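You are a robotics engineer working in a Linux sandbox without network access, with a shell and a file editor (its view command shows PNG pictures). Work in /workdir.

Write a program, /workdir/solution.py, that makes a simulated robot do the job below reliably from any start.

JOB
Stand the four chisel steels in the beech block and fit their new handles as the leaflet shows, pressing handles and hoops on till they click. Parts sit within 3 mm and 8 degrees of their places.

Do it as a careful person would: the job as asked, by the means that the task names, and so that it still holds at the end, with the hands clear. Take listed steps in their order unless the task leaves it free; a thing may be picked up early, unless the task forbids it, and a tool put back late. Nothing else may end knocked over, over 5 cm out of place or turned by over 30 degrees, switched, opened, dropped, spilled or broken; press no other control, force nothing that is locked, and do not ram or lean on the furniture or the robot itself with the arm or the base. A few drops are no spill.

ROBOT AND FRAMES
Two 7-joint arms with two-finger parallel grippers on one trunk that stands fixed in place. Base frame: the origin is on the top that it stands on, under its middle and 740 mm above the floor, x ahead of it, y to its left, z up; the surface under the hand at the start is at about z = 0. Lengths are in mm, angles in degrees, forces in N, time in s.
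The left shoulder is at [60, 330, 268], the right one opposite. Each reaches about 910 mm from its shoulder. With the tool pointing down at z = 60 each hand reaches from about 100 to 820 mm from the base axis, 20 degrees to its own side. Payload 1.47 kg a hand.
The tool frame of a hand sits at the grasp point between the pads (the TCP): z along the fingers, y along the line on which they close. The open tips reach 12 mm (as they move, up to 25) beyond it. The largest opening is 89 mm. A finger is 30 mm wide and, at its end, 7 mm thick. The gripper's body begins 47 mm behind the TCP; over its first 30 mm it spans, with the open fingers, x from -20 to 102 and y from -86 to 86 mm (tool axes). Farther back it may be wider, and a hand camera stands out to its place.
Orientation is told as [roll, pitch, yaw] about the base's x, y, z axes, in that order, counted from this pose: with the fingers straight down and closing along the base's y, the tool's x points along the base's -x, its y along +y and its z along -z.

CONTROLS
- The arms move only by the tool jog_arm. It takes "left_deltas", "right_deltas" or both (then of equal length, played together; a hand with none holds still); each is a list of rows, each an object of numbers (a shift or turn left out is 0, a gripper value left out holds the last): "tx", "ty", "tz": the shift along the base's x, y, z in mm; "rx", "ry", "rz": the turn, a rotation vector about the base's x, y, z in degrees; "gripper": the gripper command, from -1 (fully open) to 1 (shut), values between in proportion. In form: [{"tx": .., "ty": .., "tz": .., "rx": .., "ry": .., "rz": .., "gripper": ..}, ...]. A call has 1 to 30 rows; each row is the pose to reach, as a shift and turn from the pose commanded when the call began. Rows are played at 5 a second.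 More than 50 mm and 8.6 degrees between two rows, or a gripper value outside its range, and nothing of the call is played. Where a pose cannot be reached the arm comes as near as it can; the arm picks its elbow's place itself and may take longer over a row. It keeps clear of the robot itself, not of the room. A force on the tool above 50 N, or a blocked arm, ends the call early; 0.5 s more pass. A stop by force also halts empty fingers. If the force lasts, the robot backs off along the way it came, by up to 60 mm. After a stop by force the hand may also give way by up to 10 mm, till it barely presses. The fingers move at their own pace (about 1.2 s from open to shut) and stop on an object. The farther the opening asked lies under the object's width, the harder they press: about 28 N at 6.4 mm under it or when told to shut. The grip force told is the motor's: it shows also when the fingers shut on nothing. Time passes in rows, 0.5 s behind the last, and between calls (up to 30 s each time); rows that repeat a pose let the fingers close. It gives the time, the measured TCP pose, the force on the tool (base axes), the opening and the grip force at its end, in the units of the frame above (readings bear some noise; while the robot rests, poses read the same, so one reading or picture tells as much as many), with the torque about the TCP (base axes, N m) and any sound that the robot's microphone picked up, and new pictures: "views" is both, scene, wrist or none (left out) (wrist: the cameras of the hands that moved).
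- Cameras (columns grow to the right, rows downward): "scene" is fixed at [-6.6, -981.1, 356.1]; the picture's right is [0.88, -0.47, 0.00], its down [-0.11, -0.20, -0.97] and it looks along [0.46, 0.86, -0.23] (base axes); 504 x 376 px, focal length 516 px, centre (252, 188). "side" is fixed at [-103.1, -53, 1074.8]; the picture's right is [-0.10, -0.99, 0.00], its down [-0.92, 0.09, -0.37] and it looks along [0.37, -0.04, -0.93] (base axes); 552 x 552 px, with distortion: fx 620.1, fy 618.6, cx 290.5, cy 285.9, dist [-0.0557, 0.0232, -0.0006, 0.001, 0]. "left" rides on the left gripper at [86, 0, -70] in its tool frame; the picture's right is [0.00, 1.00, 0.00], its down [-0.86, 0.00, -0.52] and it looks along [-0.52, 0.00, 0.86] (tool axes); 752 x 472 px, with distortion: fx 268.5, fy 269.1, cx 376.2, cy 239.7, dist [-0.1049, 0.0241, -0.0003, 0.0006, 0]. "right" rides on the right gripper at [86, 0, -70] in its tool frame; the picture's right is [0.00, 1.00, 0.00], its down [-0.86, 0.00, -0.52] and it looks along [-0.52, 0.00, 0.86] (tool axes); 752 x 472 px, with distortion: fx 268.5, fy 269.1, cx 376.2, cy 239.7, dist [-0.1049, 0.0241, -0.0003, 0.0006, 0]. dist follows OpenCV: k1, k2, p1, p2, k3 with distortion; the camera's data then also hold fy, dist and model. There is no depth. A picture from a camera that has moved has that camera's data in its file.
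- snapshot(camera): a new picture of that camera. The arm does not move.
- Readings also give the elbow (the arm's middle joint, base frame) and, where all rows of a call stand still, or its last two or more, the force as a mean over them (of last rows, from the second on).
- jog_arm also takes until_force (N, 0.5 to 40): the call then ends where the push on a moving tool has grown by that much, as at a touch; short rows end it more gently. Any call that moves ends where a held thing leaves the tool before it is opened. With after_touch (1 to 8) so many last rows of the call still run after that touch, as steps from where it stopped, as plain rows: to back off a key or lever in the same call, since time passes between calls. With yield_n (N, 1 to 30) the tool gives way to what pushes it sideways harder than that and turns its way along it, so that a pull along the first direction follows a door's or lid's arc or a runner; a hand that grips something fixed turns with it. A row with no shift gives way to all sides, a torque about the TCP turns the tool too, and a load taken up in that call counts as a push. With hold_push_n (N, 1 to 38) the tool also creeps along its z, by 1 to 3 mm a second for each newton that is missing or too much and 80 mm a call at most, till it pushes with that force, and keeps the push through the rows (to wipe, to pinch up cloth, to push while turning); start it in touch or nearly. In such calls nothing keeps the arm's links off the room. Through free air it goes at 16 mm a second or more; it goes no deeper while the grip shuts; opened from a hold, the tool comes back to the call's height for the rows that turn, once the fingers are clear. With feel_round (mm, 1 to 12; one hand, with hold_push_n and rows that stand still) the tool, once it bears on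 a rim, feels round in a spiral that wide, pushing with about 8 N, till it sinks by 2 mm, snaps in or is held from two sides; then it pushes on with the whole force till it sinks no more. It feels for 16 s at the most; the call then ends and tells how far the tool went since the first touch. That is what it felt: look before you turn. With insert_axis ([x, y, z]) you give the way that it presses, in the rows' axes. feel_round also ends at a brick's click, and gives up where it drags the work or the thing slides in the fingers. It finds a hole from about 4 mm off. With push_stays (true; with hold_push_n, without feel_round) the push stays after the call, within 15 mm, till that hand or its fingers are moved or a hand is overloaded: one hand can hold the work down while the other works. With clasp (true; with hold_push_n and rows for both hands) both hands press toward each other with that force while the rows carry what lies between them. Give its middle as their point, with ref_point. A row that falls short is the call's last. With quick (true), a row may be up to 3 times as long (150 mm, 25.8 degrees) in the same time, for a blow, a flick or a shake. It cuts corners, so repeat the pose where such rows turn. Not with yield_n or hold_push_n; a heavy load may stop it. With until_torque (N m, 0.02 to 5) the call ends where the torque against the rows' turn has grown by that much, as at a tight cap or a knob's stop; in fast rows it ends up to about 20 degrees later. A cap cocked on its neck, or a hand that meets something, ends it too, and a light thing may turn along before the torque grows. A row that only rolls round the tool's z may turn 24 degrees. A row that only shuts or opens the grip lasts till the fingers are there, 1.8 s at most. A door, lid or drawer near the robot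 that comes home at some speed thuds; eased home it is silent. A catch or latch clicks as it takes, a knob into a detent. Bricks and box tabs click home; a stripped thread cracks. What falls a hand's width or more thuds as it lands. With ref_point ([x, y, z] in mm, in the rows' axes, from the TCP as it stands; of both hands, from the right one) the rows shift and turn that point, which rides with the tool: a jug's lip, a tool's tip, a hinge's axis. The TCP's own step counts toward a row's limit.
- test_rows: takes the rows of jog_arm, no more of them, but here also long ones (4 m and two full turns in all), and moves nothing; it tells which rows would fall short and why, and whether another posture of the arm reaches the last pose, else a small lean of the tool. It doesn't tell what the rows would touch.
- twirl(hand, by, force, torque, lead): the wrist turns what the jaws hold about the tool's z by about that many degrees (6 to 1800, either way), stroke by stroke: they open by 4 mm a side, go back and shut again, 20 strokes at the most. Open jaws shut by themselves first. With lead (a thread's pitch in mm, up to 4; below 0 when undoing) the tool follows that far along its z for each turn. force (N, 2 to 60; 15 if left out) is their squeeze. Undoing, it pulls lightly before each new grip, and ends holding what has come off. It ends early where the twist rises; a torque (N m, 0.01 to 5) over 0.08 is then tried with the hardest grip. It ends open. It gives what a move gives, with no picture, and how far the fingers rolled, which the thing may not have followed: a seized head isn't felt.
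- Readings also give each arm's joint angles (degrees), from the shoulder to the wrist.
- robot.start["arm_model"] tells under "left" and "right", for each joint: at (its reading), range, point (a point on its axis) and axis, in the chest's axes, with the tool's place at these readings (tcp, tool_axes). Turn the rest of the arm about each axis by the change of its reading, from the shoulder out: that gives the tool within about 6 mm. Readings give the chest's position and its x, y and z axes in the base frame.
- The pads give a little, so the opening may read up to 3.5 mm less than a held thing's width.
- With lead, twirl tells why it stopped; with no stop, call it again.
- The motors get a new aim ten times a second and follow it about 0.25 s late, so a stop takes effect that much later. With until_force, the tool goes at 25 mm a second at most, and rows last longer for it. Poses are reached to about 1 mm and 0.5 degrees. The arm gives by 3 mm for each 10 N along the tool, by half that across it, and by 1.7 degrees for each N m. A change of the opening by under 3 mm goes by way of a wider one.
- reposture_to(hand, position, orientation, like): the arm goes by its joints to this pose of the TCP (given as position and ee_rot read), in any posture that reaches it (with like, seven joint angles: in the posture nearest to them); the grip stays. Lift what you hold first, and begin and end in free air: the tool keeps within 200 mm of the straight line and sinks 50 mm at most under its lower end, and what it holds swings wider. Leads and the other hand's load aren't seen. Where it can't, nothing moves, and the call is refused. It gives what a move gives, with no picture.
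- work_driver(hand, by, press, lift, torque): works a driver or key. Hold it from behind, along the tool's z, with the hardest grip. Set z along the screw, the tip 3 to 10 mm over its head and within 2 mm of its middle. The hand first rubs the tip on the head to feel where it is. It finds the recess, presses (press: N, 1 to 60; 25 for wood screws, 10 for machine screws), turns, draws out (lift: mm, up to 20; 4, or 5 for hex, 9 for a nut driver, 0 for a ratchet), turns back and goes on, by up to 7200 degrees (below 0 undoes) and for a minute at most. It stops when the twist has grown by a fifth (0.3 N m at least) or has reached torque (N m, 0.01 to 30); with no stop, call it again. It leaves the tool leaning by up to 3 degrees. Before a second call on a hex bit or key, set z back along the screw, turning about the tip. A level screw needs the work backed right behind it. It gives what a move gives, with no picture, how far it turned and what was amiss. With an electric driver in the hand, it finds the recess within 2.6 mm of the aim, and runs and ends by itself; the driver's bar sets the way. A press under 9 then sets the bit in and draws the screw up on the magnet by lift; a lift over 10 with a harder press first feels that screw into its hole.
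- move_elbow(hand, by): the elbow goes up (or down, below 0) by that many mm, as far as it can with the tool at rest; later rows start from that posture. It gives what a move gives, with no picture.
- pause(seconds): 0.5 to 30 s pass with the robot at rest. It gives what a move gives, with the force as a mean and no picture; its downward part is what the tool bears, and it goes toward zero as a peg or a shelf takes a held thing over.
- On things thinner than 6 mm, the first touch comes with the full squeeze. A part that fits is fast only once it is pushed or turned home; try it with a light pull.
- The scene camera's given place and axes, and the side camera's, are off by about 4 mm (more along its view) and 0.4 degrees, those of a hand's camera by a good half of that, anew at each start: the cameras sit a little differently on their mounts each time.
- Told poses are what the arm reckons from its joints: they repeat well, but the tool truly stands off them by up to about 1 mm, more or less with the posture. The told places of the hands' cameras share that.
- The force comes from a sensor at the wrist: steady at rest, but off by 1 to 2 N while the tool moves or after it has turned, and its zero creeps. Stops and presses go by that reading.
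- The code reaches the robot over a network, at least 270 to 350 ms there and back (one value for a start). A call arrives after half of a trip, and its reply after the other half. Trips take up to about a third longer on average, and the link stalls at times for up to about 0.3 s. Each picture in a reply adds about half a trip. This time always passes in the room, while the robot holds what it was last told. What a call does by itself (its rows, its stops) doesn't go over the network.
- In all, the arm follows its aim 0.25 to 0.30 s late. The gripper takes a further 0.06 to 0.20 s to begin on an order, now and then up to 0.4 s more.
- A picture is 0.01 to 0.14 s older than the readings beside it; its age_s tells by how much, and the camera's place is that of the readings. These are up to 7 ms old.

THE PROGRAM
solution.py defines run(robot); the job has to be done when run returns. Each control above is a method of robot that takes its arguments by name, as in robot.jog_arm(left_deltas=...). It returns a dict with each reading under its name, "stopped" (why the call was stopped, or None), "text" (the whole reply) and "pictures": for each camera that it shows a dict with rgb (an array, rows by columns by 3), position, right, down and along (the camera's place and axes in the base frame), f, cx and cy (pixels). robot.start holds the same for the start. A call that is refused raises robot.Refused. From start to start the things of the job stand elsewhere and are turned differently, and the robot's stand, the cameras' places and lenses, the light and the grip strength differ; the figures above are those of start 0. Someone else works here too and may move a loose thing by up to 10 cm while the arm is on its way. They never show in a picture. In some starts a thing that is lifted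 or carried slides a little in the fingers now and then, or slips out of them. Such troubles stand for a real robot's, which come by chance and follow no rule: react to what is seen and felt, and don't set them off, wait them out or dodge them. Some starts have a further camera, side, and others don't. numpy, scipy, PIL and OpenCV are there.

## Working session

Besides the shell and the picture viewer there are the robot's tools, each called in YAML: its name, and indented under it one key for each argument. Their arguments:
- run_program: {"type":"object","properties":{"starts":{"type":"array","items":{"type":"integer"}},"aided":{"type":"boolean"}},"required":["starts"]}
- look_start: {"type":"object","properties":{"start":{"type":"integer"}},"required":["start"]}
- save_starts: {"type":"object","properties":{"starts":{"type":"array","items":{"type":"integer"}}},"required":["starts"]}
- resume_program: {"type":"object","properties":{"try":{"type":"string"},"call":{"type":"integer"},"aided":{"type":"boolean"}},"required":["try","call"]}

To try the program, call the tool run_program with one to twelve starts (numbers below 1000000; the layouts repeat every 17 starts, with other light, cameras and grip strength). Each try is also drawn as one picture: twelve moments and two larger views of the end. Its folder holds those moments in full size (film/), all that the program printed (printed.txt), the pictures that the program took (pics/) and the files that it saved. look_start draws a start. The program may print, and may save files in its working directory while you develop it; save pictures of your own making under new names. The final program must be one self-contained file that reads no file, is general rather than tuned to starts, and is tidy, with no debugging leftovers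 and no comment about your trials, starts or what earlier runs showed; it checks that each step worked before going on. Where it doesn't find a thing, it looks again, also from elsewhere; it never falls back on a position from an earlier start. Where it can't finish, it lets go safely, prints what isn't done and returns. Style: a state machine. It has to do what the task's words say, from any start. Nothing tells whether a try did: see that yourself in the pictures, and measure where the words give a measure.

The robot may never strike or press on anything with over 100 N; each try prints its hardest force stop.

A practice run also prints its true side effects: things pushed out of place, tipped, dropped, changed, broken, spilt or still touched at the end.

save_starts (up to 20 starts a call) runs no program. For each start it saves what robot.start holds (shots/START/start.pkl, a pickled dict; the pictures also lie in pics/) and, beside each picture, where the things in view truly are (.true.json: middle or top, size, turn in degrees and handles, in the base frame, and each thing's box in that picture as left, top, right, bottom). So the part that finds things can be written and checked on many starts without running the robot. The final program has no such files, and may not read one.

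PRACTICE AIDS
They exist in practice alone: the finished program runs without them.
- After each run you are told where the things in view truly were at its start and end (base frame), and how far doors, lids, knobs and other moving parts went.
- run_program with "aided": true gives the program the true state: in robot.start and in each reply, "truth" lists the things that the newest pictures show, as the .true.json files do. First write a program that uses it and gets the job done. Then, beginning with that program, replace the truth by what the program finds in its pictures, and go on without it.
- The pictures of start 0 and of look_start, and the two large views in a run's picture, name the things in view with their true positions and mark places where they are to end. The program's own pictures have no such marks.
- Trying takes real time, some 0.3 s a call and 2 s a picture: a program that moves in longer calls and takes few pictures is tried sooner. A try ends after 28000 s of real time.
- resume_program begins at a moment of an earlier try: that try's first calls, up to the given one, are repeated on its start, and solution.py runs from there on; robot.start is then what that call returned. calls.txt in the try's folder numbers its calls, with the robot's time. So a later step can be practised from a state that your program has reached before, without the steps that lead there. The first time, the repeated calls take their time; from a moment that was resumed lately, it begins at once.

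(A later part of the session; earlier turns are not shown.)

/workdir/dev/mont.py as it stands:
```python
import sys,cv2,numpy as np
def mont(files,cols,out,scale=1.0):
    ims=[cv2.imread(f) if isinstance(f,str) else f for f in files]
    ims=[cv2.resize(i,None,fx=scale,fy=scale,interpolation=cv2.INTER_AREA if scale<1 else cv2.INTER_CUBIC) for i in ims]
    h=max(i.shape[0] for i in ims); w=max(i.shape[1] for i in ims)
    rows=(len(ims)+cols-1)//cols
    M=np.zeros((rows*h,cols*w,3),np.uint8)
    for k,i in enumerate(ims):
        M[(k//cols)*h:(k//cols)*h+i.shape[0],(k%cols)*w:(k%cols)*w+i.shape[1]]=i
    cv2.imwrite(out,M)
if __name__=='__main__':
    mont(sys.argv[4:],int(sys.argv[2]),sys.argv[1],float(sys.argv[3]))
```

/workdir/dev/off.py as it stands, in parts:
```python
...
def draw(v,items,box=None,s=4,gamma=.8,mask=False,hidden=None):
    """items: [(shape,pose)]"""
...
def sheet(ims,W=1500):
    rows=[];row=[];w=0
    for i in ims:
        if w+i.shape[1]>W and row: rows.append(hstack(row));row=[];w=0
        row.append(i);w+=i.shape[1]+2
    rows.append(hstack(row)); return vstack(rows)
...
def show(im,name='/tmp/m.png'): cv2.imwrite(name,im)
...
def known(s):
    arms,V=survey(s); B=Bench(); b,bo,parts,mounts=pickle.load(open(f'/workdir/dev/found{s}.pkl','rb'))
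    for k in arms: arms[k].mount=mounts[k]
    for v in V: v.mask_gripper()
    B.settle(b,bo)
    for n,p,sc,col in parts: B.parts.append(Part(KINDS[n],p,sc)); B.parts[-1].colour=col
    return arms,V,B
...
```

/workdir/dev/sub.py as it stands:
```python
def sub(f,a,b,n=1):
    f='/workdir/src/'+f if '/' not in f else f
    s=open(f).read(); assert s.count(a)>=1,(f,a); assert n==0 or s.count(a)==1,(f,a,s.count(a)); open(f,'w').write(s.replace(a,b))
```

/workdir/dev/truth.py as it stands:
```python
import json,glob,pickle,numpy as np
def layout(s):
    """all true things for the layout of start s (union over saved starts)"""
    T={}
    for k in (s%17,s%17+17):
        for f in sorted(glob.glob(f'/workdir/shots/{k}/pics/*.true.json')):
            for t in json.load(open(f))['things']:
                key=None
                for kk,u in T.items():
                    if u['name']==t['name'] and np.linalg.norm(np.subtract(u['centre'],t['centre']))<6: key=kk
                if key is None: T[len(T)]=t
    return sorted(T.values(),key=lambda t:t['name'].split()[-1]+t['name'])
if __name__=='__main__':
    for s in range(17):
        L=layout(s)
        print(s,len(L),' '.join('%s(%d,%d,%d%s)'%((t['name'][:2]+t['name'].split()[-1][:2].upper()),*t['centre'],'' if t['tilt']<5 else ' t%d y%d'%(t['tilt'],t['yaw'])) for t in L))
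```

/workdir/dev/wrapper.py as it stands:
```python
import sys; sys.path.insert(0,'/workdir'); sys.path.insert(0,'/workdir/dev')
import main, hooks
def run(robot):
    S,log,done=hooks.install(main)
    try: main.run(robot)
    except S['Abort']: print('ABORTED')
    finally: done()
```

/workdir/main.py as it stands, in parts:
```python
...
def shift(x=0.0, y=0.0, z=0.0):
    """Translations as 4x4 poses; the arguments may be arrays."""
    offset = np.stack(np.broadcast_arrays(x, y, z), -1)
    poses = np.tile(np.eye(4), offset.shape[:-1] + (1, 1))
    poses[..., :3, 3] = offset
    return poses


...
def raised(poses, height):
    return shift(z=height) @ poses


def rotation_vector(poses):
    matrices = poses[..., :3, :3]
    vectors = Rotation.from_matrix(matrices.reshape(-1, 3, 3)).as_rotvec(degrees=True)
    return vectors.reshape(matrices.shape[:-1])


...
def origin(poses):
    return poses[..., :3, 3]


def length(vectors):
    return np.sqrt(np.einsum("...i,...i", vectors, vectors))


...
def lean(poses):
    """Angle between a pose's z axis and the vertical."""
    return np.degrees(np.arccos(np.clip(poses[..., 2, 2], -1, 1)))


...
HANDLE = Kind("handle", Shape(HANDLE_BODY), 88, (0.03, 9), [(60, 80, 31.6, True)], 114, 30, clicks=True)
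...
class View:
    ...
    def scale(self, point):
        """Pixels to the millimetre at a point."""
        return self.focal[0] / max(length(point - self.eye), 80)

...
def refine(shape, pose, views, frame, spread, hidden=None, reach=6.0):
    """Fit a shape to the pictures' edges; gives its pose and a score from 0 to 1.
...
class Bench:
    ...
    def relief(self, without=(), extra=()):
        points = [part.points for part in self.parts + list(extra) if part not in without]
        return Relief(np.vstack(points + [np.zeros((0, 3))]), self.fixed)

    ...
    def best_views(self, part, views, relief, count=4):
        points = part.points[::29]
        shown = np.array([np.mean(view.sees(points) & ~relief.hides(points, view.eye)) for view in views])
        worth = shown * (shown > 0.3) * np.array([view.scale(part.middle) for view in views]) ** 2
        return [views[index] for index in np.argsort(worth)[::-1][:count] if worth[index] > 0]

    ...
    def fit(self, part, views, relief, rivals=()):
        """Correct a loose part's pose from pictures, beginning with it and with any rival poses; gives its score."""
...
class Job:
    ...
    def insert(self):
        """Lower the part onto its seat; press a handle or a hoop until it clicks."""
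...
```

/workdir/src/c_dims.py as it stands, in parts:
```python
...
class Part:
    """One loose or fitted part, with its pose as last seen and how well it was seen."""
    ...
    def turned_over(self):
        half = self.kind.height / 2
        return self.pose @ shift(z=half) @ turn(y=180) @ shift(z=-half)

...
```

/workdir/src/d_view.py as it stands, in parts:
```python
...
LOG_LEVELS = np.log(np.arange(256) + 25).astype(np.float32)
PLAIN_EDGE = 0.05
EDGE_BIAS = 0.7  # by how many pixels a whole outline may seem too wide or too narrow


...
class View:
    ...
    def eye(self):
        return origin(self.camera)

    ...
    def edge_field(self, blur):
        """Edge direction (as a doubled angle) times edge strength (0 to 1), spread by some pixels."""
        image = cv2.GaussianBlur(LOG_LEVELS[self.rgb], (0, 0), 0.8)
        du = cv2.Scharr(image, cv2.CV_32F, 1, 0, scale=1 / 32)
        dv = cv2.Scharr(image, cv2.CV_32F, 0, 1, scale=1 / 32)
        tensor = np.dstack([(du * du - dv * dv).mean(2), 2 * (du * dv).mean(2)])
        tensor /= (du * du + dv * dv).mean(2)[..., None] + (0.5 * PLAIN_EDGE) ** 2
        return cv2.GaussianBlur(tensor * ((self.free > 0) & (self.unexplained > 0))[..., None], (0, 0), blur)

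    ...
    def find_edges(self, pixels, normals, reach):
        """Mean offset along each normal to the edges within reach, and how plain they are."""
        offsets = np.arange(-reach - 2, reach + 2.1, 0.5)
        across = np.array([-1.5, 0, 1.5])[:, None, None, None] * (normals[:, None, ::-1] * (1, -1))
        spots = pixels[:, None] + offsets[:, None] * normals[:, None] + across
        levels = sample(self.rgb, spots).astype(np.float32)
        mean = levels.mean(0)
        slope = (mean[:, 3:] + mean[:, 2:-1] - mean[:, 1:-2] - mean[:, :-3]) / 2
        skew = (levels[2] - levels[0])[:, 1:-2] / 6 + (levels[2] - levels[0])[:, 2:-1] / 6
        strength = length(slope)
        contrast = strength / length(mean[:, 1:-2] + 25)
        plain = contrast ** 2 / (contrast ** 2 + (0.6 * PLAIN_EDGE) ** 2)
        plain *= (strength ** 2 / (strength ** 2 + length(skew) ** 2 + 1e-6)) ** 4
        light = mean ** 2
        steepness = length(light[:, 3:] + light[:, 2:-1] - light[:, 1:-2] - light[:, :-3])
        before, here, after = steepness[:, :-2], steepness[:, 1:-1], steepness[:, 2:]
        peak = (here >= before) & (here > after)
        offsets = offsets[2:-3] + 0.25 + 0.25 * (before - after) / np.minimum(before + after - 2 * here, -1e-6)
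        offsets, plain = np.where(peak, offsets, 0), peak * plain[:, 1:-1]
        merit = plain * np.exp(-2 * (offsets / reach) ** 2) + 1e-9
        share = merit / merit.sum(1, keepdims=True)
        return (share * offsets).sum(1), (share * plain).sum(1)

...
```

```bash
cd /workdir; cat dev/t_find.py; cat dev/off.py; ls shots runs | head -120 | tr '\n' ' '
```

```text
from off import *
import resource
AREA=np.array([[0,576],[-576,576]])
for s in map(int,sys.argv[1:]):
    t=time.process_time(); arms,V=survey(s); B=Bench(); ok=B.find_block(V); L=layout(s); t1=time.process_time()
    B.review(V,AREA,False); B.calibrate(V,[p for p in B.parts if p.upright and p.score>SURE and not p.kind.is_steel],4); P=B.parts
    line=[s,ok,B.is_in_place(V[:4]),'%.0f+%.0fs'%(t1-t,time.process_time()-t1)]
    for kinds,nm in (([HANDLE],'handle'),([FERRULE],'ferrule'),(STEELS,'chisel'),([HOOP],'hoop')):
        T=[x for x in L if nm in x['name']]; C=np.array([x['centre'] for x in T]); o=[]; hit=set(); lo=1
        for p in [p for p in P if p.kind in kinds]:
            d=length(C-p.middle); j=d.argmin()
            if d[j]<12:
                hit.add(j); lo=min(lo,p.score)
                if d[j]>3 or abs(lean(p.pose)-T[j]['tilt'])>4: o.append('(d%d %d/%d)'%(d[j],lean(p.pose),T[j]['tilt']))
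            else: o.append('FALSE%.2f@%d,%d,%d'%(p.score,*p.middle))
        line+=['|',nm[:3],'%.2f'%lo,*o,*['MISS%s'%T[j]['centre'] for j in range(len(T)) if j not in hit]]
    rel=B.fixed
    line+=['sh']+['%.2f'%refine(Shape(SHANK),p.pose,B.best_views(p,V,rel),p.pose,[.2]*6,rel.hides,1)[1] for p in P if p.kind.is_steel]
    print(*line,resource.getrusage(0).ru_maxrss//1024,flush=True); pickle.dump((B.block,B.board,[(p.kind.name,p.pose,p.score,p.colour) for p in B.parts],{k:a.mount for k,a in arms.items()}),open(f'/workdir/dev/found{s}.pkl','wb'))
"""offline helpers"""
import sys; sys.path.insert(0,'/workdir'); sys.path.insert(0,'/workdir/dev')
import json,glob,os,pickle,time
import numpy as np, cv2
import main as M
from main import *
from rect import vstack,hstack
from mont import mont
np.set_printoptions(precision=2,suppress=True,linewidth=160)
CAM=np.eye(4); CAM[:3,:3]=np.array([[0,1,0],[-.8563,0,-.5164],[-.5164,0,.8563]]).T; CAM[:3,3]=[86,0,-70]
class FakeArm:
    def __init__(s,name): s.name=name; s.mount=np.eye(4); s.width=88.9; s.tool=None
def loadview(fn,arms,width=88.9):
    p=json.load(open(fn[:-4]+'.json')); p['rgb']=cv2.imread(fn)[:,:,::-1].copy()
    arm=arms['left' if 'left' in os.path.basename(fn) else 'right']
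    T=np.eye(4); u,_,v=np.linalg.svd(np.array([p['right'],p['down'],p['along']]).T); T[:3,:3]=u@v; T[:3,3]=p['position']
    arm.tool=T@inverse(CAM); arm.width=width
    v=View(p,arm); v.name=os.path.basename(fn); return v
def newarms(): return {h:FakeArm(h) for h in('left','right')}
def draw(v,items,box=None,s=4,gamma=.8,mask=False,hidden=None):
    """items: [(shape,pose)]"""
    O=[[i[0] for i in v.outline(sh,p[None])] for sh,p in items]
    if box is None:
        px=np.vstack([o[1] for o in O]); lo=np.maximum(px.min(0)-12,0).astype(int); hi=np.minimum(px.max(0)+12,[752,472]).astype(int); box=(*lo,*hi)
    x0,y0,x1,y1=box
    if x1<=x0 or y1<=y0: return np.zeros((4,4,3),np.uint8)
    im=v.rgb[y0:y1,x0:x1,::-1].copy()
    if mask: im[v.free[y0:y1,x0:x1]==0,2]=120
    im=(255*(cv2.resize(im,None,fx=s,fy=s,interpolation=cv2.INTER_CUBIC)/255.)**gamma).astype(np.uint8)
    for P,px,n,w in O:
        if hidden: w=w*~hidden(P,v.eye)
        for u in ((px[w>.2]-[x0,y0]+.5)*s-.5): cv2.circle(im,(int(u[0]*16),int(u[1]*16)),16 if s>2 else 8,(0,255,0),-1,cv2.LINE_AA,4)
    return im
def sheet(ims,W=1500):
    rows=[];row=[];w=0
    for i in ims:
        if w+i.shape[1]>W and row: rows.append(hstack(row));row=[];w=0
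        row.append(i);w+=i.shape[1]+2
    rows.append(hstack(row)); return vstack(rows)
from truth import layout
def rundir(s): return sorted(glob.glob(f'/workdir/runs/*_start{s}'))[0]
def survey(s):
    arms=newarms(); F=[f for f in sorted(glob.glob(rundir(s)+'/pics/*.png')) if ('left' in f or 'right' in f) and '/000_' not in f]
    return arms,[loadview(f,arms) for f in F]
def trueblock(s):
    t=[t for t in layout(s) if t['name'].startswith('narrow')][0]['centre']
    return np.array([335 if t[0]>450 else 285,t[1]-235.])
def show(im,name='/tmp/m.png'): cv2.imwrite(name,im)
def calibrated(s):
    arms,V=survey(s); tb=trueblock(s)
    b,bo=calibrate(V,[BLOCK,BOARD],[shift(*tb)]*2,Relief(placed(shift(*tb),np.vstack([board_fittings(),block_top()]))).hides,9)
    return arms,V,b,bo
def truepose(t,flip=False):
    """rough pose from a truth record"""
    n=t['name']; kind=FERRULE if 'ferr' in n else HOOP if 'hoop' in n else HANDLE if 'handle' in n else STEELS[['na','me','wi','br'].index(n[:2])]
    if t['tilt']<5: R=np.eye(4)
    else: R=turn(z=t['yaw']-90+180*flip)@turn(y=t['tilt'])
    return kind,shift(*t['centre'])@R@shift(z=-kind.height/2)
def part_refine(kind,pose,V,hid,up,reaches=7):
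    c=placed(pose,UP[None]*kind.height/2)[0]
    return refine(kind.shape,pose,V,shift(*c),[4,4,1,.2,.2,3] if up else [4,4,4,10,10,10],hid,reaches)
KINDS={k.name:k for k in STEELS+[FERRULE,HANDLE,HOOP]}
def known(s):
    arms,V=survey(s); B=Bench(); b,bo,parts,mounts=pickle.load(open(f'/workdir/dev/found{s}.pkl','rb'))
    for k in arms: arms[k].mount=mounts[k]
    for v in V: v.mask_gripper()
    B.settle(b,bo)
    for n,p,sc,col in parts: B.parts.append(Part(KINDS[n],p,sc)); B.parts[-1].colour=col
    return arms,V,B
def state(run,n):
    d=glob.glob(f'/workdir/runs/{run}')[0]; S=pickle.load(open(f'{d}/dbg/state{n:03d}.pkl','rb')); B=Bench(); B.settle(S['block'],S['board'])
    for nm,p,sc,size,fit,col in S['parts']:
        q=Part(KINDS[nm],p,sc); q.size,q.fitted,q.colour=size,fit,col; B.parts.append(q)
    st=pickle.load(open('/workdir/shots/0/start.pkl','rb')); arms=[Arm(n,st) for n in('left','right')]
    for a,m in zip(arms,S['mounts']): a.mount=m
    return B,arms
runs: 002_start2 003_start0 004_start2 006_start4 007_start4 008_start4 009_start4 010_start10 011_start17 011_start18 011_start19 012_start19 013_start34 013_start35 013_start36 013_start37 013_start38 013_start39 013_start40 013_start41 013_start42 014_start43 014_start44 014_start45 014_start46 014_start47 014_start48 014_start49 014_start50 015_start1 015_start4 016_start0 016_start1 016_start13 016_start16 016_start19 016_start3 016_start5 016_start6 017_start0 018_start3 018_start5 019_start3 020_start51 020_start52 020_start57 020_start60 020_start64 020_start65 022_start65  shots: 0 1 10 11 12 13 14 15 16 17 18 19 2 20 21 22 23 24 25 26 27 28 29 3 30 31 32 33 4 5 6 65 7 8 9 
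```

```bash
cd /workdir; cp -r src /tmp/src_v5; python - <<'E'
import sys; sys.path.insert(0,'dev')
from sub import sub
sub('d_view.py','''PLAIN_EDGE = 0.05
''','''PLAIN_EDGE = 0.05
VIVID = np.float32(2 * np.eye(3) - 1 / 3)  # makes a change of hue count twice as much as one of brightness
''')
sub('d_view.py','''image = cv2.GaussianBlur(LOG_LEVELS[self.rgb], (0, 0), 0.8)''','''image = cv2.GaussianBlur(cv2.transform(LOG_LEVELS[self.rgb], VIVID), (0, 0), 0.8)''')
sub('d_view.py','''        strength = length(slope)
        contrast = strength / length(mean[:, 1:-2] + 25)
        plain = contrast ** 2 / (contrast ** 2 + (0.6 * PLAIN_EDGE) ** 2)
        plain *= (strength ** 2 / (strength ** 2 + length(skew) ** 2 + 1e-6)) ** 4
''','''        contrast = length(slope @ VIVID) / length(mean[:, 1:-2] + 25)
        plain = contrast ** 2 / (contrast ** 2 + (0.6 * PLAIN_EDGE) ** 2)
        plain *= (length(slope) ** 2 / (length(slope) ** 2 + length(skew) ** 2 + 1e-6)) ** 4
''')
E
bash dev/build.sh; cd dev; (timeout 560 python t_find.py 39 34 36 47 49 50 35 > /tmp/f1.txt 2>&1 &) ; timeout 560 python t_find.py 37 38 40 41 42 43 44 > /tmp/f2.txt 2>&1; sleep 5; cat /tmp/f1.txt /tmp/f2.txt
```

```text
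39 True True 3+31s | han 0.38 | fer 0.55 | chi 0.51 | hoo 0.57 sh 0.61 0.63 0.57 0.56 207
34 True True 3+38s | han 0.55 | fer 0.63 | chi 0.47 | hoo 0.57 sh 0.48 0.51 0.47 0.44 208
36 True True 3+27s | han 0.59 | fer 0.74 | chi 0.54 | hoo 0.59 sh 0.60 0.66 0.62 0.57 216
47 True True 3+27s | han 0.61 | fer 0.62 | chi 0.57 | hoo 0.55 sh 0.65 0.66 0.64 0.50 216
49 True True 3+28s | han 0.61 | fer 0.75 | chi 0.60 | hoo 0.70 sh 0.69 0.70 0.69 0.58 216
50 True True 3+28s | han 0.60 | fer 0.74 | chi 0.56 | hoo 0.65 sh 0.64 0.70 0.64 0.62 216
35 True True 3+28s | han 0.64 | fer 0.70 | chi 0.59 | hoo 0.73 sh 0.65 0.68 0.67 0.63 216
37 True True 3+25s | han 0.52 | fer 0.60 | chi 0.59 | hoo 0.62 (d1 0/180) sh 0.67 0.70 0.66 0.62 205
38 True True 3+29s | han 0.67 | fer 0.74 | chi 0.55 | hoo 0.53 sh 0.65 0.64 0.65 0.48 208
40 True True 3+29s | han 0.69 | fer 0.77 | chi 0.62 | hoo 0.77 sh 0.68 0.69 0.69 0.64 211
41 True True 3+37s | han 0.65 | fer 0.54 | chi 0.47 (d3 93/90) | hoo 0.62 sh 0.68 0.60 0.61 0.50 214
42 True True 3+37s | han 0.75 | fer 0.77 | chi 0.52 | hoo 0.58 sh 0.67 0.72 0.66 0.47 214
43 True True 3+36s | han 0.65 | fer 0.57 | chi 0.48 | hoo 0.70 sh 0.60 0.60 0.59 0.43 214
44 True True 3+38s | han 0.68 | fer 0.68 | chi 0.47 (d4 82/86) | hoo 0.70 sh 0.58 0.60 0.54 0.44 214
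```

```bash
cd /workdir/dev; cat > t_viv.py <<'E'
from off import *
arms,V,B=known(39)
p=min([p for p in B.parts if p.kind is HANDLE],key=lambda p:p.score); print(p.middle,lean(p.pose),p.score)
rel=B.relief([p]); vs=B.best_views(p,V,rel)
for k in (1,1.5,2,3,4):
    M.VIVID=np.float32(k*np.eye(3)-(k-1)/3)
    o=[]
    for pose in (p.pose,p.turned_over()):
        q=Part(HANDLE,pose); o.append(B.fit(q,vs,rel))
    # false: same pose shifted
    f=[B.fit(Part(HANDLE,shift(dx,dy)@p.pose),vs,rel) for dx,dy in ((60,0),(-50,20),(0,70),(40,-70))]
    print(k,np.array(o),np.array(f),[ '%.2f'%refine(HANDLE.shape,p.pose,[v],shift(*p.middle),[1]*6,rel.hides,2)[1] for v in vs])
show(sheet([draw(v,[(HANDLE.shape,p.pose)],s=4,gamma=1,hidden=rel.hides) for v in vs],1400))
E
python t_viv.py
```

```text
[ 157.64 -129.56   14.19] 87.16372701143726 0.3841682729223191
1 [0.39 0.36] [0.08 0.07 0.07 0.06] ['0.38', '0.30', '0.49', '0.28']
1.5 [0.41 0.36] [0.08 0.07 0.07 0.07] ['0.40', '0.31', '0.52', '0.29']
2 [0.42 0.37] [0.08 0.07 0.08 0.07] ['0.40', '0.32', '0.54', '0.30']
3 [0.45 0.39] [0.09 0.08 0.08 0.07] ['0.41', '0.34', '0.56', '0.31']
4 [0.46 0.4 ] [0.1  0.09 0.08 0.07] ['0.42', '0.35', '0.58', '0.31']
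```

View /tmp/m.png

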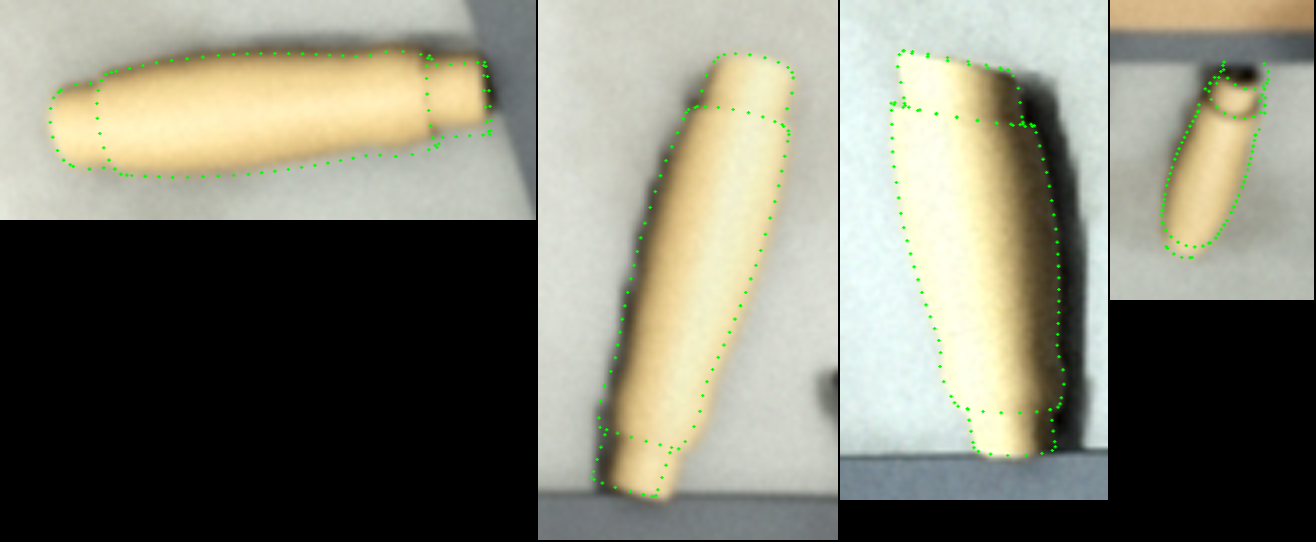

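```bash
cd /workdir/dev; cat > t_viv.py <<'E'
from off import *
arms,V,B=known(39)
p=min([p for p in B.parts if p.kind is HANDLE],key=lambda p:p.score); print(p.middle,lean(p.pose),p.score,[ (t['centre'],t['tilt'],t['yaw']) for t in layout(39) if 'handle' in t['name']])
rel=B.relief([p]); vs=B.best_views(p,V,rel)
for k in (1,2,3):
  M.VIVID=np.float32(k*np.eye(3)-(k-1)/3)
  for dz in (0,1,2,3):
    o=[]
    for pose in (p.pose,p.turned_over()):
      for reach in (6,2):
        q,sc=refine(HANDLE.shape,raised(pose,dz),vs,shift(*p.middle),[4,4,4,8,8,8],rel.hides,reach); o.append('%.2f %s %.0f'%(sc,Part(HANDLE,q).middle,lean(q)))
    print(k,dz,*o,sep=' | ')
print([(v.name,v.scale(p.middle)) for v in vs]); print({k:(origin(a.mount),rotation_vector(a.mount)) for k,a in arms.items()})
E
python t_viv.py
```

```text
[ 157.64 -129.56   14.19] 87.16372701143726 0.3841682729223191 [([157.0, -128.0, 15.0], 89, 79.0), ([424.0, -391.0, 69.0], 0, -143.0), ([430.0, -182.0, 69.0], 0, 146.0), ([225.0, -481.0, 69.0], 0, -178.0)]
1 | 0 | 0.39 [ 157.83 -128.96   14.52] 88 | 0.39 [ 157.83 -128.83   14.61] 88 | 0.36 [ 157.81 -128.3    14.  ] 93 | 0.35 [ 157.84 -128.38   14.17] 94
1 | 1 | 0.39 [ 157.83 -128.93   14.54] 88 | 0.39 [ 157.83 -128.84   14.61] 88 | 0.35 [ 157.81 -128.51   14.46] 94 | 0.34 [ 157.75 -128.66   14.97] 94
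1 | 2 | 0.39 [ 157.84 -128.86   14.58] 88 | 0.39 [ 157.83 -128.83   14.62] 88 | 0.33 [ 157.74 -128.74   15.09] 94 | 0.33 [ 157.66 -129.12   15.73] 94
1 | 3 | 0.39 [ 157.84 -128.93   14.55] 88 | 0.39 [ 157.83 -128.92   14.56] 88 | 0.33 [ 157.71 -129.01   15.53] 94 | 0.32 [ 157.64 -129.26   15.94] 94
2 | 0 | 0.42 [ 157.84 -128.84   14.63] 88 | 0.42 [ 157.84 -128.81   14.65] 88 | 0.37 [ 157.84 -128.4    14.28] 94 | 0.37 [ 157.83 -128.49   14.5 ] 94
2 | 1 | 0.43 [ 157.84 -128.85   14.63] 88 | 0.43 [ 157.84 -128.8    14.66] 88 | 0.36 [ 157.81 -128.56   14.85] 94 | 0.36 [ 157.73 -128.66   15.07] 94
2 | 2 | 0.43 [ 157.84 -128.84   14.63] 88 | 0.43 [ 157.84 -128.8    14.67] 88 | 0.35 [ 157.74 -128.73   15.12] 94 | 0.35 [ 157.65 -129.13   15.8 ] 94
2 | 3 | 0.43 [ 157.83 -128.83   14.65] 88 | 0.43 [ 157.83 -128.84   14.64] 88 | 0.35 [ 157.72 -129.01   15.54] 94 | 0.34 [ 157.65 -129.22   15.95] 94
3 | 0 | 0.45 [ 157.83 -128.85   14.64] 88 | 0.45 [ 157.84 -128.81   14.66] 88 | 0.39 [ 157.84 -128.45   14.48] 94 | 0.38 [ 157.85 -128.52   14.65] 94
3 | 1 | 0.44 [ 157.84 -128.81   14.66] 88 | 0.45 [ 157.84 -128.79   14.67] 88 | 0.38 [ 157.79 -128.59   14.87] 95 | 0.38 [ 157.75 -128.65   15.05] 94
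3 | 2 | 0.44 [ 157.84 -128.8    14.67] 88 | 0.45 [ 157.84 -128.79   14.68] 88 | 0.37 [ 157.77 -128.68   15.05] 94 | 0.36 [ 157.66 -129.16   15.86] 94
3 | 3 | 0.45 [ 157.83 -128.84   14.66] 88 | 0.45 [ 157.83 -128.85   14.64] 88 | 0.36 [ 157.73 -128.91   15.4 ] 94 | 0.36 [ 157.66 -129.23   15.98] 94
[('023_right.png', np.float64(0.8756845663935653)), ('019_right.png', np.float64(0.8318944657986167)), ('005_left.png', np.float64(0.5583564747309179)), ('025_right.png', np.float64(0.5422136357531874))]
{'left': (array([-0.43,  1.75, -2.34]), array([ 0.14, -0.25,  0.16])), 'right': (array([0.83, 1.62, 2.31]), array([ 0.15, -0.15, -0.1 ]))}
```

```bash
cd /workdir; python - <<'E'
import sys; sys.path.insert(0,'dev')
from sub import sub
sub('d_view.py','''VIVID = np.float32(2 * np.eye(3) - 1 / 3)  # makes a change of hue count twice as much as one of brightness''','''VIVID = np.float32(2.5 * np.eye(3) - 0.5)  # makes a change of hue count more than one of brightness''')
E
bash dev/build.sh; cp dev/wrapper.py solution.py
```

```text
(no output)
```

run_program:
  starts: [68,69,70,71,72,73,74,75,76]
  aided: true

```text
start 68: the program ran to its end; ended at 1050 s after 493 calls; force stops 0; side effects: none; picture: runs/023_start68/film.png
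truly, at the start (base frame, mm): narrow chisel steel middle [469.0, 135.0, 88.0], turned -90.0 degrees; brass ferrule middle [468.0, 275.0, 20.0], turned -151.0 degrees; medium chisel steel middle [389.0, 215.0, 88.0], turned -90.0 degrees; brass ferrule middle [503.0, 96.0, 20.0], turned 45.0 degrees; wide chisel steel middle [469.0, 215.0, 88.0], turned -90.0 degrees; brass ferrule middle [233.0, -12.0, 20.0], turned -133.0 degrees; broadest chisel steel middle [483.0, 26.0, 19.0], turned -176.0 degrees; brass ferrule middle [166.0, 217.0, 8.0], turned -59.0 degrees; ash handle middle [351.0, -335.0, 69.0], turned -56.0 degrees; steel hoop middle [434.0, -87.0, 18.0], turned -14.0 degrees; boxwood handle middle [482.0, -314.0, 69.0], turned 111.0 degrees; steel hoop middle [523.0, -434.0, 14.0], turned -63.0 degrees; stained handle middle [158.0, -248.0, 15.0], turned -92.0 degrees; steel hoop middle [323.0, -442.0, 18.0], turned -139.0 degrees; walnut handle middle [259.0, -429.0, 69.0], turned 76.0 degrees; steel hoop middle [243.0, -140.0, 18.0], turned 48.0 degrees
truly, at the end (base frame, mm): narrow chisel steel middle [336.0, 17.0, 100.0], turned -89.0 degrees; brass ferrule middle [334.0, -217.0, 148.0], turned 151.0 degrees; medium chisel steel middle [334.0, -61.0, 100.0], turned -89.0 degrees; brass ferrule middle [334.0, -61.0, 148.0], turned 30.0 degrees; wide chisel steel middle [334.0, -139.0, 100.0], turned -89.0 degrees; brass ferrule middle [334.0, -139.0, 148.0], turned -162.0 degrees; broadest chisel steel middle [334.0, -217.0, 100.0], turned -90.0 degrees; brass ferrule middle [337.0, 17.0, 148.0], turned -61.0 degrees; ash handle middle [338.0, 18.0, 200.0], turned -11.0 degrees; steel hoop middle [339.0, 18.0, 249.0], turned 0.0 degrees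; boxwood handle middle [333.0, -61.0, 200.0], turned 155.0 degrees; steel hoop middle [333.0, -217.0, 249.0], turned 69.0 degrees; stained handle middle [333.0, -139.0, 200.0], turned 151.0 degrees; steel hoop middle [332.0, -139.0, 249.0], turned -76.0 degrees; walnut handle middle [333.0, -217.0, 200.0], turned 77.0 degrees; steel hoop middle [333.0, -61.0, 249.0], turned 64.0 degrees
#413 carry: the right arm was stopped: stopped in row 1 (right hand): the held thing 
#415 a hoop is not where it was
#493 All four chisels are fitted.
2 troubles calls 493 t 1049 cpu 71 MB 238

start 69: the program ran to its end; ended at 1039 s after 452 calls; force stops 0; side effects: none; picture: runs/023_start69/film.png
truly, at the start (base frame, mm): narrow chisel steel middle [419.0, 385.0, 88.0], turned -90.0 degrees; brass ferrule middle [314.0, 557.0, 8.0], turned -158.0 degrees; medium chisel steel middle [339.0, 465.0, 88.0], turned -90.0 degrees; brass ferrule middle [200.0, 133.0, 20.0], turned 142.0 degrees; wide chisel steel middle [419.0, 465.0, 88.0], turned -90.0 degrees; brass ferrule middle [379.0, 509.0, 20.0], turned -171.0 degrees; broadest chisel steel middle [458.0, 86.0, 19.0], turned -175.0 degrees; brass ferrule middle [397.0, 153.0, 20.0], turned 154.0 degrees; ash handle middle [123.0, -9.0, 57.0], turned 42.0 degrees; steel hoop middle [90.0, -209.0, 6.0], turned 66.0 degrees; boxwood handle middle [515.0, -101.0, 57.0], turned 74.0 degrees; steel hoop middle [410.0, 57.0, 18.0], turned 85.0 degrees; stained handle middle [459.0, -139.0, 69.0], turned -158.0 degrees; steel hoop middle [172.0, 219.0, 18.0], turned -173.0 degrees; walnut handle middle [382.0, -140.0, 69.0], turned 137.0 degrees; steel hoop middle [364.0, 84.0, 18.0], turned -26.0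 degrees
truly, at the end (base frame, mm): narrow chisel steel middle [284.0, 267.0, 100.0], turned -90.0 degrees; brass ferrule middle [284.0, 34.0, 148.0], turned 112.0 degrees; medium chisel steel middle [284.0, 189.0, 100.0], turned -89.0 degrees; brass ferrule middle [284.0, 189.0, 148.0], turned 141.0 degrees; wide chisel steel middle [286.0, 112.0, 100.0], turned -90.0 degrees; brass ferrule middle [286.0, 112.0, 148.0], turned 113.0 degrees; broadest chisel steel middle [284.0, 33.0, 100.0], turned 90.0 degrees; brass ferrule middle [284.0, 267.0, 148.0], turned 171.0 degrees; ash handle middle [283.0, 267.0, 200.0], turned -2.0 degrees; steel hoop middle [283.0, 33.0, 249.0], turned 53.0 degrees; boxwood handle middle [284.0, 189.0, 200.0], turned 104.0 degrees; steel hoop middle [284.0, 189.0, 249.0], turned 85.0 degrees; stained handle middle [286.0, 112.0, 200.0], turned -131.0 degrees; steel hoop middle [286.0, 112.0, 249.0], turned -173.0 degrees; walnut handle middle [284.0, 33.0, 200.0], turned 167.0 degrees; steel hoop middle [283.0, 267.0, 249.0], turned -10.0 degrees
#48 take: the left arm was stopped: stopped in row 6 (left hand): the held thing lef
#50 a 10 mm steel is not where it was
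#250 carry: the right arm was stopped: stopped in row 12 (right hand): the held thing
#252 a handle is not where it was
#452 All four chisels are fitted.
4 troubles calls 452 t 1039 cpu 73 MB 246

start 70: the program ran to its end; ended at 888 s after 414 calls; force stops 0; side effects: none; picture: runs/023_start70/film.png
truly, at the start (base frame, mm): narrow chisel steel middle [469.0, 235.0, 88.0], turned -90.0 degrees; brass ferrule middle [423.0, 69.0, 20.0], turned -119.0 degrees; medium chisel steel middle [389.0, 315.0, 88.0], turned -90.0 degrees; brass ferrule middle [462.0, 177.0, 20.0], turned 162.0 degrees; wide chisel steel middle [469.0, 315.0, 88.0], turned -90.0 degrees; brass ferrule middle [562.0, 328.0, 8.0], turned -28.0 degrees; broadest chisel steel middle [506.0, 377.0, 17.0], turned -94.0 degrees; brass ferrule middle [231.0, 63.0, 20.0], turned 144.0 degrees; ash handle middle [458.0, -448.0, 15.0], turned 175.0 degrees; steel hoop middle [414.0, -127.0, 18.0], turned -16.0 degrees; boxwood handle middle [453.0, -257.0, 69.0], turned -126.0 degrees; steel hoop middle [247.0, -43.0, 18.0], turned 125.0 degrees; stained handle middle [565.0, -251.0, 57.0], turned 45.0 degrees; steel hoop middle [522.0, -326.0, 14.0], turned -21.0 degrees; walnut handle middle [375.0, -249.0, 69.0], turned -117.0 degrees; steel hoop middle [208.0, -340.0, 14.0], turned 30.0 degrees
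truly, at the end (base frame, mm): narrow chisel steel middle [336.0, 117.0, 100.0], turned -90.0 degrees; brass ferrule middle [338.0, 117.0, 148.0], turned -119.0 degrees; medium chisel steel middle [336.0, 39.0, 100.0], turned -90.0 degrees; brass ferrule middle [337.0, 38.0, 148.0], turned 132.0 degrees; wide chisel steel middle [336.0, -39.0, 100.0], turned -90.0 degrees; brass ferrule middle [336.0, -40.0, 148.0], turned -88.0 degrees; broadest chisel steel middle [336.0, -117.0, 100.0], turned -90.0 degrees; brass ferrule middle [338.0, -117.0, 148.0], turned 145.0 degrees; ash handle middle [340.0, 117.0, 199.0], turned -180.0 degrees; steel hoop middle [341.0, 117.0, 249.0], turned -1.0 degrees; boxwood handle middle [339.0, 39.0, 200.0], turned -97.0 degrees; steel hoop middle [340.0, 39.0, 249.0], turned 125.0 degrees; stained handle middle [337.0, -39.0, 200.0], turned 90.0 degrees; steel hoop middle [337.0, -39.0, 249.0], turned 60.0 degrees; walnut handle middle [339.0, -117.0, 200.0], turned -86.0 degrees; steel hoop middle [208.0, -340.0, 14.0], turned 30.0 degrees
#351 approach: the right arm can't get there
#360 approach: the right arm can't get there
#369 approach: the right arm can't get there
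#378 approach: the right arm can't get there
#387 approach: the right arm can't get there
ABORTED
7 troubles calls 414 t 888 cpu 62 MB 240

start 71: the program ran to its end; ended at 1101 s after 515 calls; force stops 0; side effects: none; picture: runs/023_start71/film.png
truly, at the start (base frame, mm): narrow chisel steel middle [469.0, 235.0, 88.0], turned -90.0 degrees; brass ferrule middle [526.0, 243.0, 14.0], turned -76.0 degrees; medium chisel steel middle [389.0, 315.0, 88.0], turned -90.0 degrees; brass ferrule middle [217.0, 329.0, 20.0], turned 4.0 degrees; wide chisel steel middle [469.0, 315.0, 88.0], turned -90.0 degrees; brass ferrule middle [427.0, 365.0, 20.0], turned 178.0 degrees; broadest chisel steel middle [249.0, 96.0, 20.0], turned -148.0 degrees; brass ferrule middle [491.0, 109.0, 20.0], turned 115.0 degrees; ash handle middle [443.0, -261.0, 69.0], turned -43.0 degrees; steel hoop middle [251.0, -444.0, 6.0], turned 114.0 degrees; boxwood handle middle [218.0, -109.0, 69.0], turned -164.0 degrees; steel hoop middle [398.0, -429.0, 6.0], turned 4.0 degrees; stained handle middle [293.0, -238.0, 69.0], turned -29.0 degrees; steel hoop middle [461.0, -85.0, 18.0], turned 143.0 degrees; walnut handle middle [472.0, -371.0, 69.0], turned -118.0 degrees; steel hoop middle [463.0, -142.0, 18.0], turned 94.0 degrees
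truly, at the end (base frame, mm): narrow chisel steel middle [334.0, 117.0, 100.0], turned -90.0 degrees; brass ferrule middle [334.0, -117.0, 148.0], turned -32.0 degrees; medium chisel steel middle [334.0, 39.0, 100.0], turned -90.0 degrees; brass ferrule middle [334.0, -39.0, 148.0], turned -52.0 degrees; wide chisel steel middle [334.0, -39.0, 100.0], turned -90.0 degrees; brass ferrule middle [334.0, 39.0, 148.0], turned 133.0 degrees; broadest chisel steel middle [334.0, -117.0, 100.0], turned -90.0 degrees; brass ferrule middle [334.0, 116.0, 148.0], turned 99.0 degrees; ash handle middle [333.0, 117.0, 200.0], turned 1.0 degrees; steel hoop middle [334.0, -117.0, 249.0], turned -179.0 degrees; boxwood handle middle [334.0, 39.0, 200.0], turned -164.0 degrees; steel hoop middle [334.0, -39.0, 249.0], turned 139.0 degrees; stained handle middle [334.0, -39.0, 200.0], turned -13.0 degrees; steel hoop middle [334.0, 39.0, 249.0], turned 158.0 degrees; walnut handle middle [334.0, -117.0, 200.0], turned -74.0 degrees; steel hoop middle [333.0, 117.0, 249.0], turned 124.0 degrees
#178 a ferrule is not where it was
#377 carry: the right arm was stopped: stopped in row 7 (right hand): the held thing 
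#379 a hoop is not where it was
#515 All four chisels are fitted.
3 troubles calls 515 t 1101 cpu 74 MB 226

start 72: the program ran to its end; ended at 990 s after 460 calls; force stops 0; side effects: none; picture: runs/023_start72/film.png
truly, at the start (base frame, mm): narrow chisel steel middle [469.0, 235.0, 88.0], turned -90.0 degrees; brass ferrule middle [388.0, 358.0, 20.0], turned 153.0 degrees; medium chisel steel middle [389.0, 315.0, 88.0], turned -90.0 degrees; brass ferrule middle [466.0, 17.0, 20.0], turned -176.0 degrees; wide chisel steel middle [469.0, 315.0, 88.0], turned -90.0 degrees; brass ferrule middle [340.0, 263.0, 20.0], turned -130.0 degrees; broadest chisel steel middle [423.0, 187.0, 19.0], turned 170.0 degrees; brass ferrule middle [235.0, 259.0, 20.0], turned 131.0 degrees; ash handle middle [220.0, -319.0, 69.0], turned -129.0 degrees; steel hoop middle [339.0, -198.0, 18.0], turned -80.0 degrees; boxwood handle middle [247.0, -133.0, 69.0], turned 15.0 degrees; steel hoop middle [437.0, -376.0, 18.0], turned -7.0 degrees; stained handle middle [232.0, -49.0, 69.0], turned -98.0 degrees; steel hoop middle [445.0, -251.0, 18.0], turned -56.0 degrees; walnut handle middle [462.0, -74.0, 69.0], turned 121.0 degrees; steel hoop middle [252.0, -397.0, 14.0], turned 73.0 degrees
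truly, at the end (base frame, mm): narrow chisel steel middle [334.0, 117.0, 100.0], turned -90.0 degrees; brass ferrule middle [334.0, 117.0, 148.0], turned 108.0 degrees; medium chisel steel middle [334.0, 39.0, 100.0], turned -90.0 degrees; brass ferrule middle [334.0, -117.0, 148.0], turned 170.0 degrees; wide chisel steel middle [334.0, -39.0, 100.0], turned -90.0 degrees; brass ferrule middle [335.0, 39.0, 148.0], turned -161.0 degrees; broadest chisel steel middle [334.0, -117.0, 100.0], turned 90.0 degrees; brass ferrule middle [334.0, -39.0, 148.0], turned 101.0 degrees; ash handle middle [334.0, 117.0, 200.0], turned -24.0 degrees; steel hoop middle [333.0, 117.0, 249.0], turned -50.0 degrees; boxwood handle middle [334.0, 39.0, 200.0], turned 16.0 degrees; steel hoop middle [333.0, -39.0, 249.0], turned 54.0 degrees; stained handle middle [334.0, -39.0, 200.0], turned -113.0 degrees; steel hoop middle [334.0, 39.0, 249.0], turned -10.0 degrees; walnut handle middle [334.0, -117.0, 200.0], turned 121.0 degrees; steel hoop middle [333.0, -117.0, 249.0], turned 32.0 degrees
#101 take: the fingers did not get hold of the 30 mm steel
#460 All four chisels are fitted.
1 troubles calls 460 t 990 cpu 71 MB 244

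start 73: the program ran to its end; ended at 1278 s after 580 calls; force stops 0; side effects: none; picture: runs/023_start73/film.png
truly, at the start (base frame, mm): narrow chisel steel middle [469.0, 135.0, 88.0], turned -90.0 degrees; brass ferrule middle [393.0, 281.0, 20.0], turned 178.0 degrees; medium chisel steel middle [389.0, 215.0, 88.0], turned -90.0 degrees; brass ferrule middle [271.0, 305.0, 12.0], turned -1.0 degrees; wide chisel steel middle [469.0, 215.0, 88.0], turned -90.0 degrees; brass ferrule middle [288.0, 92.0, 20.0], turned 154.0 degrees; broadest chisel steel middle [234.0, -37.0, 16.0], turned -51.0 degrees; brass ferrule middle [171.0, 44.0, 8.0], turned 8.0 degrees; ash handle middle [157.0, -128.0, 15.0], turned 79.0 degrees; steel hoop middle [249.0, -366.0, 18.0], turned 14.0 degrees; boxwood handle middle [424.0, -391.0, 69.0], turned -143.0 degrees; steel hoop middle [152.0, -225.0, 6.0], turned 19.0 degrees; stained handle middle [430.0, -182.0, 69.0], turned 146.0 degrees; steel hoop middle [470.0, -485.0, 18.0], turned -37.0 degrees; walnut handle middle [225.0, -481.0, 69.0], turned -178.0 degrees; steel hoop middle [181.0, -311.0, 6.0], turned 58.0 degrees
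truly, at the end (base frame, mm): narrow chisel steel middle [334.0, 17.0, 100.0], turned -90.0 degrees; brass ferrule middle [334.0, -139.0, 148.0], turned 131.0 degrees; medium chisel steel middle [336.0, -61.0, 100.0], turned -90.0 degrees; brass ferrule middle [334.0, -218.0, 148.0], turned 170.0 degrees; wide chisel steel middle [334.0, -139.0, 100.0], turned -90.0 degrees; brass ferrule middle [332.0, 18.0, 148.0], turned 154.0 degrees; broadest chisel steel middle [334.0, -217.0, 100.0], turned -90.0 degrees; brass ferrule middle [337.0, -61.0, 148.0], turned 14.0 degrees; ash handle middle [331.0, 17.0, 199.0], turned 45.0 degrees; steel hoop middle [337.0, -61.0, 249.0], turned 74.0 degrees; boxwood handle middle [337.0, -61.0, 200.0], turned -83.0 degrees; steel hoop middle [333.0, -139.0, 249.0], turned 4.0 degrees; stained handle middle [334.0, -139.0, 200.0], turned 160.0 degrees; steel hoop middle [333.0, -217.0, 249.0], turned 7.0 degrees; walnut handle middle [333.0, -217.0, 200.0], turned -149.0 degrees; steel hoop middle [329.0, 17.0, 249.0], turned 101.0 degrees
#64 take: the left arm was stopped: stopped in row 6 (left hand): the held thing lef
#66 a 16 mm steel is not where it was
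#131 set_down: the 30 mm steel has swung in the fingers
#135 set_down: the 30 mm steel has swung in the fingers
#137 carry: the left arm can't get there
#580 Not done: chisel 1 was not seen to stand plumb
8 troubles calls 580 t 1278 cpu 97 MB 232

start 74: the program ran to its end; ended at 1500 s after 677 calls; force stops 0; side effects: none; picture: runs/023_start74/film.png
truly, at the start (base frame, mm): narrow chisel steel middle [469.0, 235.0, 88.0], turned -90.0 degrees; brass ferrule middle [263.0, 346.0, 20.0], turned 100.0 degrees; medium chisel steel middle [389.0, 315.0, 88.0], turned -90.0 degrees; brass ferrule middle [251.0, -27.0, 20.0], turned -47.0 degrees; wide chisel steel middle [469.0, 315.0, 88.0], turned -90.0 degrees; brass ferrule middle [242.0, 198.0, 20.0], turned -90.0 degrees; broadest chisel steel middle [217.0, 154.0, 15.0], turned -123.0 degrees; brass ferrule middle [422.0, 13.0, 20.0], turned -170.0 degrees; ash handle middle [534.0, -252.0, 57.0], turned -85.0 degrees; steel hoop middle [471.0, -340.0, 18.0], turned -104.0 degrees; boxwood handle middle [496.0, -133.0, 69.0], turned -96.0 degrees; steel hoop middle [182.0, -341.0, 6.0], turned -85.0 degrees; stained handle middle [171.0, -171.0, 57.0], turned 102.0 degrees; steel hoop middle [244.0, -96.0, 18.0], turned -145.0 degrees; walnut handle middle [433.0, -47.0, 69.0], turned 2.0 degrees; steel hoop middle [371.0, -220.0, 18.0], turned -156.0 degrees
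truly, at the end (base frame, mm): narrow chisel steel middle [334.0, 117.0, 100.0], turned -90.0 degrees; brass ferrule middle [334.0, 39.0, 148.0], turned 55.0 degrees; medium chisel steel middle [334.0, 39.0, 100.0], turned -90.0 degrees; brass ferrule middle [334.0, 117.0, 148.0], turned -48.0 degrees; wide chisel steel middle [336.0, -39.0, 100.0], turned -90.0 degrees; brass ferrule middle [336.0, -117.0, 148.0], turned -120.0 degrees; broadest chisel steel middle [336.0, -117.0, 100.0], turned 90.0 degrees; brass ferrule middle [338.0, -39.0, 148.0], turned 175.0 degrees; ash handle middle [333.0, 117.0, 200.0], turned -40.0 degrees; steel hoop middle [333.0, 39.0, 249.0], turned -44.0 degrees; boxwood handle middle [333.0, 39.0, 200.0], turned -95.0 degrees; steel hoop middle [341.0, -39.0, 249.0], turned 62.0 degrees; stained handle middle [339.0, -39.0, 200.0], turned 132.0 degrees; steel hoop middle [337.0, -117.0, 249.0], turned -133.0 degrees; walnut handle middle [337.0, -117.0, 200.0], turned 2.0 degrees; steel hoop middle [333.0, 117.0, 249.0], turned -111.0 degrees
#103 take: the right fingers were stopped: stopped in row 3 (right hand): the held th
#133 carry: the left arm was stopped: stopped in row 9 (left hand): the held thing le
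#135 a 30 mm steel is not where it was
#151 approach: the right arm can't get there
#167 carry: the left arm was stopped: stopped in row 12 (left hand): the held thing l
#677 Not done: chisel 4 was not seen to stand plumb
9 troubles calls 677 t 1500 cpu 119 MB 230

start 75: the program ran to its end; ended at 370 s after 167 calls; force stops 0; side effects: none; picture: runs/023_start75/film.png
truly, at the start (base frame, mm): narrow chisel steel middle [469.0, 135.0, 88.0], turned -90.0 degrees; brass ferrule middle [171.0, 86.0, 8.0], turned 127.0 degrees; medium chisel steel middle [389.0, 215.0, 88.0], turned -90.0 degrees; brass ferrule middle [525.0, 162.0, 13.0], turned 63.0 degrees; wide chisel steel middle [469.0, 215.0, 88.0], turned -90.0 degrees; brass ferrule middle [546.0, 209.0, 8.0], turned 68.0 degrees; broadest chisel steel middle [502.0, 301.0, 10.0], turned -99.0 degrees; brass ferrule middle [156.0, 203.0, 8.0], turned -20.0 degrees; ash handle middle [447.0, -117.0, 69.0], turned 76.0 degrees; steel hoop middle [220.0, -146.0, 18.0], turned -157.0 degrees; boxwood handle middle [464.0, -238.0, 69.0], turned 21.0 degrees; steel hoop middle [414.0, -284.0, 18.0], turned 89.0 degrees; stained handle middle [466.0, -59.0, 69.0], turned -174.0 degrees; steel hoop middle [208.0, -309.0, 14.0], turned 37.0 degrees; walnut handle middle [463.0, -183.0, 69.0], turned 71.0 degrees; steel hoop middle [244.0, -484.0, 18.0], turned -121.0 degrees
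truly, at the end (base frame, mm): narrow chisel steel middle [336.0, 18.0, 100.0], turned -88.0 degrees; brass ferrule middle [171.0, 86.0, 8.0], turned 127.0 degrees; medium chisel steel middle [336.0, -61.0, 100.0], turned -90.0 degrees; brass ferrule middle [525.0, 162.0, 13.0], turned 63.0 degrees; wide chisel steel middle [336.0, -139.0, 100.0], turned -89.0 degrees; brass ferrule middle [546.0, 209.0, 8.0], turned 68.0 degrees; broadest chisel steel middle [378.0, -241.0, 63.0], turned 74.0 degrees; brass ferrule middle [156.0, 203.0, 8.0], turned -20.0 degrees; ash handle middle [447.0, -117.0, 69.0], turned 76.0 degrees; steel hoop middle [220.0, -146.0, 18.0], turned -157.0 degrees; boxwood handle middle [464.0, -238.0, 69.0], turned 21.0 degrees; steel hoop middle [425.0, -296.0, 18.0], turned 74.0 degrees; stained handle middle [466.0, -59.0, 69.0], turned -174.0 degrees; steel hoop middle [208.0, -309.0, 14.0], turned 36.0 degrees; walnut handle middle [463.0, -183.0, 69.0], turned 71.0 degrees; steel hoop middle [244.0, -484.0, 18.0], turned -121.0 degrees
#107 align: the 30 mm steel has swung in the fingers
#109 carry: the left arm can't get there
#111 carry: the left arm can't get there
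#112 carry: no way found for the left arm
#113 carry: no way found for the left arm
ABORTED
13 troubles calls 167 t 369 cpu 58 MB 214

start 76: the program ran to its end; ended at 949 s after 454 calls; force stops 0; side effects: none; picture: runs/023_start76/film.png
truly, at the start (base frame, mm): narrow chisel steel middle [419.0, 285.0, 88.0], turned -90.0 degrees; brass ferrule middle [201.0, 386.0, 20.0], turned -105.0 degrees; medium chisel steel middle [339.0, 365.0, 88.0], turned -90.0 degrees; brass ferrule middle [517.0, 371.0, 8.0], turned -27.0 degrees; wide chisel steel middle [419.0, 365.0, 88.0], turned -90.0 degrees; brass ferrule middle [340.0, 417.0, 20.0], turned 70.0 degrees; broadest chisel steel middle [404.0, 484.0, 12.0], turned 11.0 degrees; brass ferrule middle [420.0, 216.0, 20.0], turned 94.0 degrees; ash handle middle [139.0, 66.0, 57.0], turned 143.0 degrees; steel hoop middle [200.0, 8.0, 18.0], turned 154.0 degrees; boxwood handle middle [413.0, -89.0, 69.0], turned 180.0 degrees; steel hoop middle [84.0, -210.0, 6.0], turned 93.0 degrees; stained handle middle [370.0, -198.0, 69.0], turned -174.0 degrees; steel hoop middle [334.0, -144.0, 18.0], turned -40.0 degrees; walnut handle middle [452.0, -331.0, 69.0], turned -145.0 degrees; steel hoop middle [216.0, -348.0, 14.0], turned 32.0 degrees
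truly, at the end (base frame, mm): narrow chisel steel middle [284.0, 167.0, 100.0], turned -91.0 degrees; brass ferrule middle [286.0, 11.0, 148.0], turned -180.0 degrees; medium chisel steel middle [286.0, 89.0, 100.0], turned -90.0 degrees; brass ferrule middle [284.0, -66.0, 148.0], turned -87.0 degrees; wide chisel steel middle [286.0, 12.0, 100.0], turned -91.0 degrees; brass ferrule middle [284.0, 167.0, 148.0], turned 24.0 degrees; broadest chisel steel middle [285.0, -67.0, 100.0], turned -89.0 degrees; brass ferrule middle [286.0, 89.0, 148.0], turned 60.0 degrees; ash handle middle [283.0, 167.0, 200.0], turned -173.0 degrees; steel hoop middle [287.0, 89.0, 249.0], turned 169.0 degrees; boxwood handle middle [286.0, 89.0, 200.0], turned -165.0 degrees; steel hoop middle [284.0, -67.0, 249.0], turned 64.0 degrees; stained handle middle [286.0, 11.0, 200.0], turned -144.0 degrees; steel hoop middle [283.0, 167.0, 249.0], turned -11.0 degrees; walnut handle middle [284.0, -67.0, 200.0], turned -100.0 degrees; steel hoop middle [286.0, 11.0, 249.0], turned -82.0 degrees
#309 approach: the left arm can't get there
#454 All four chisels are fitted.
1 troubles calls 454 t 949 cpu 61 MB 236
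```

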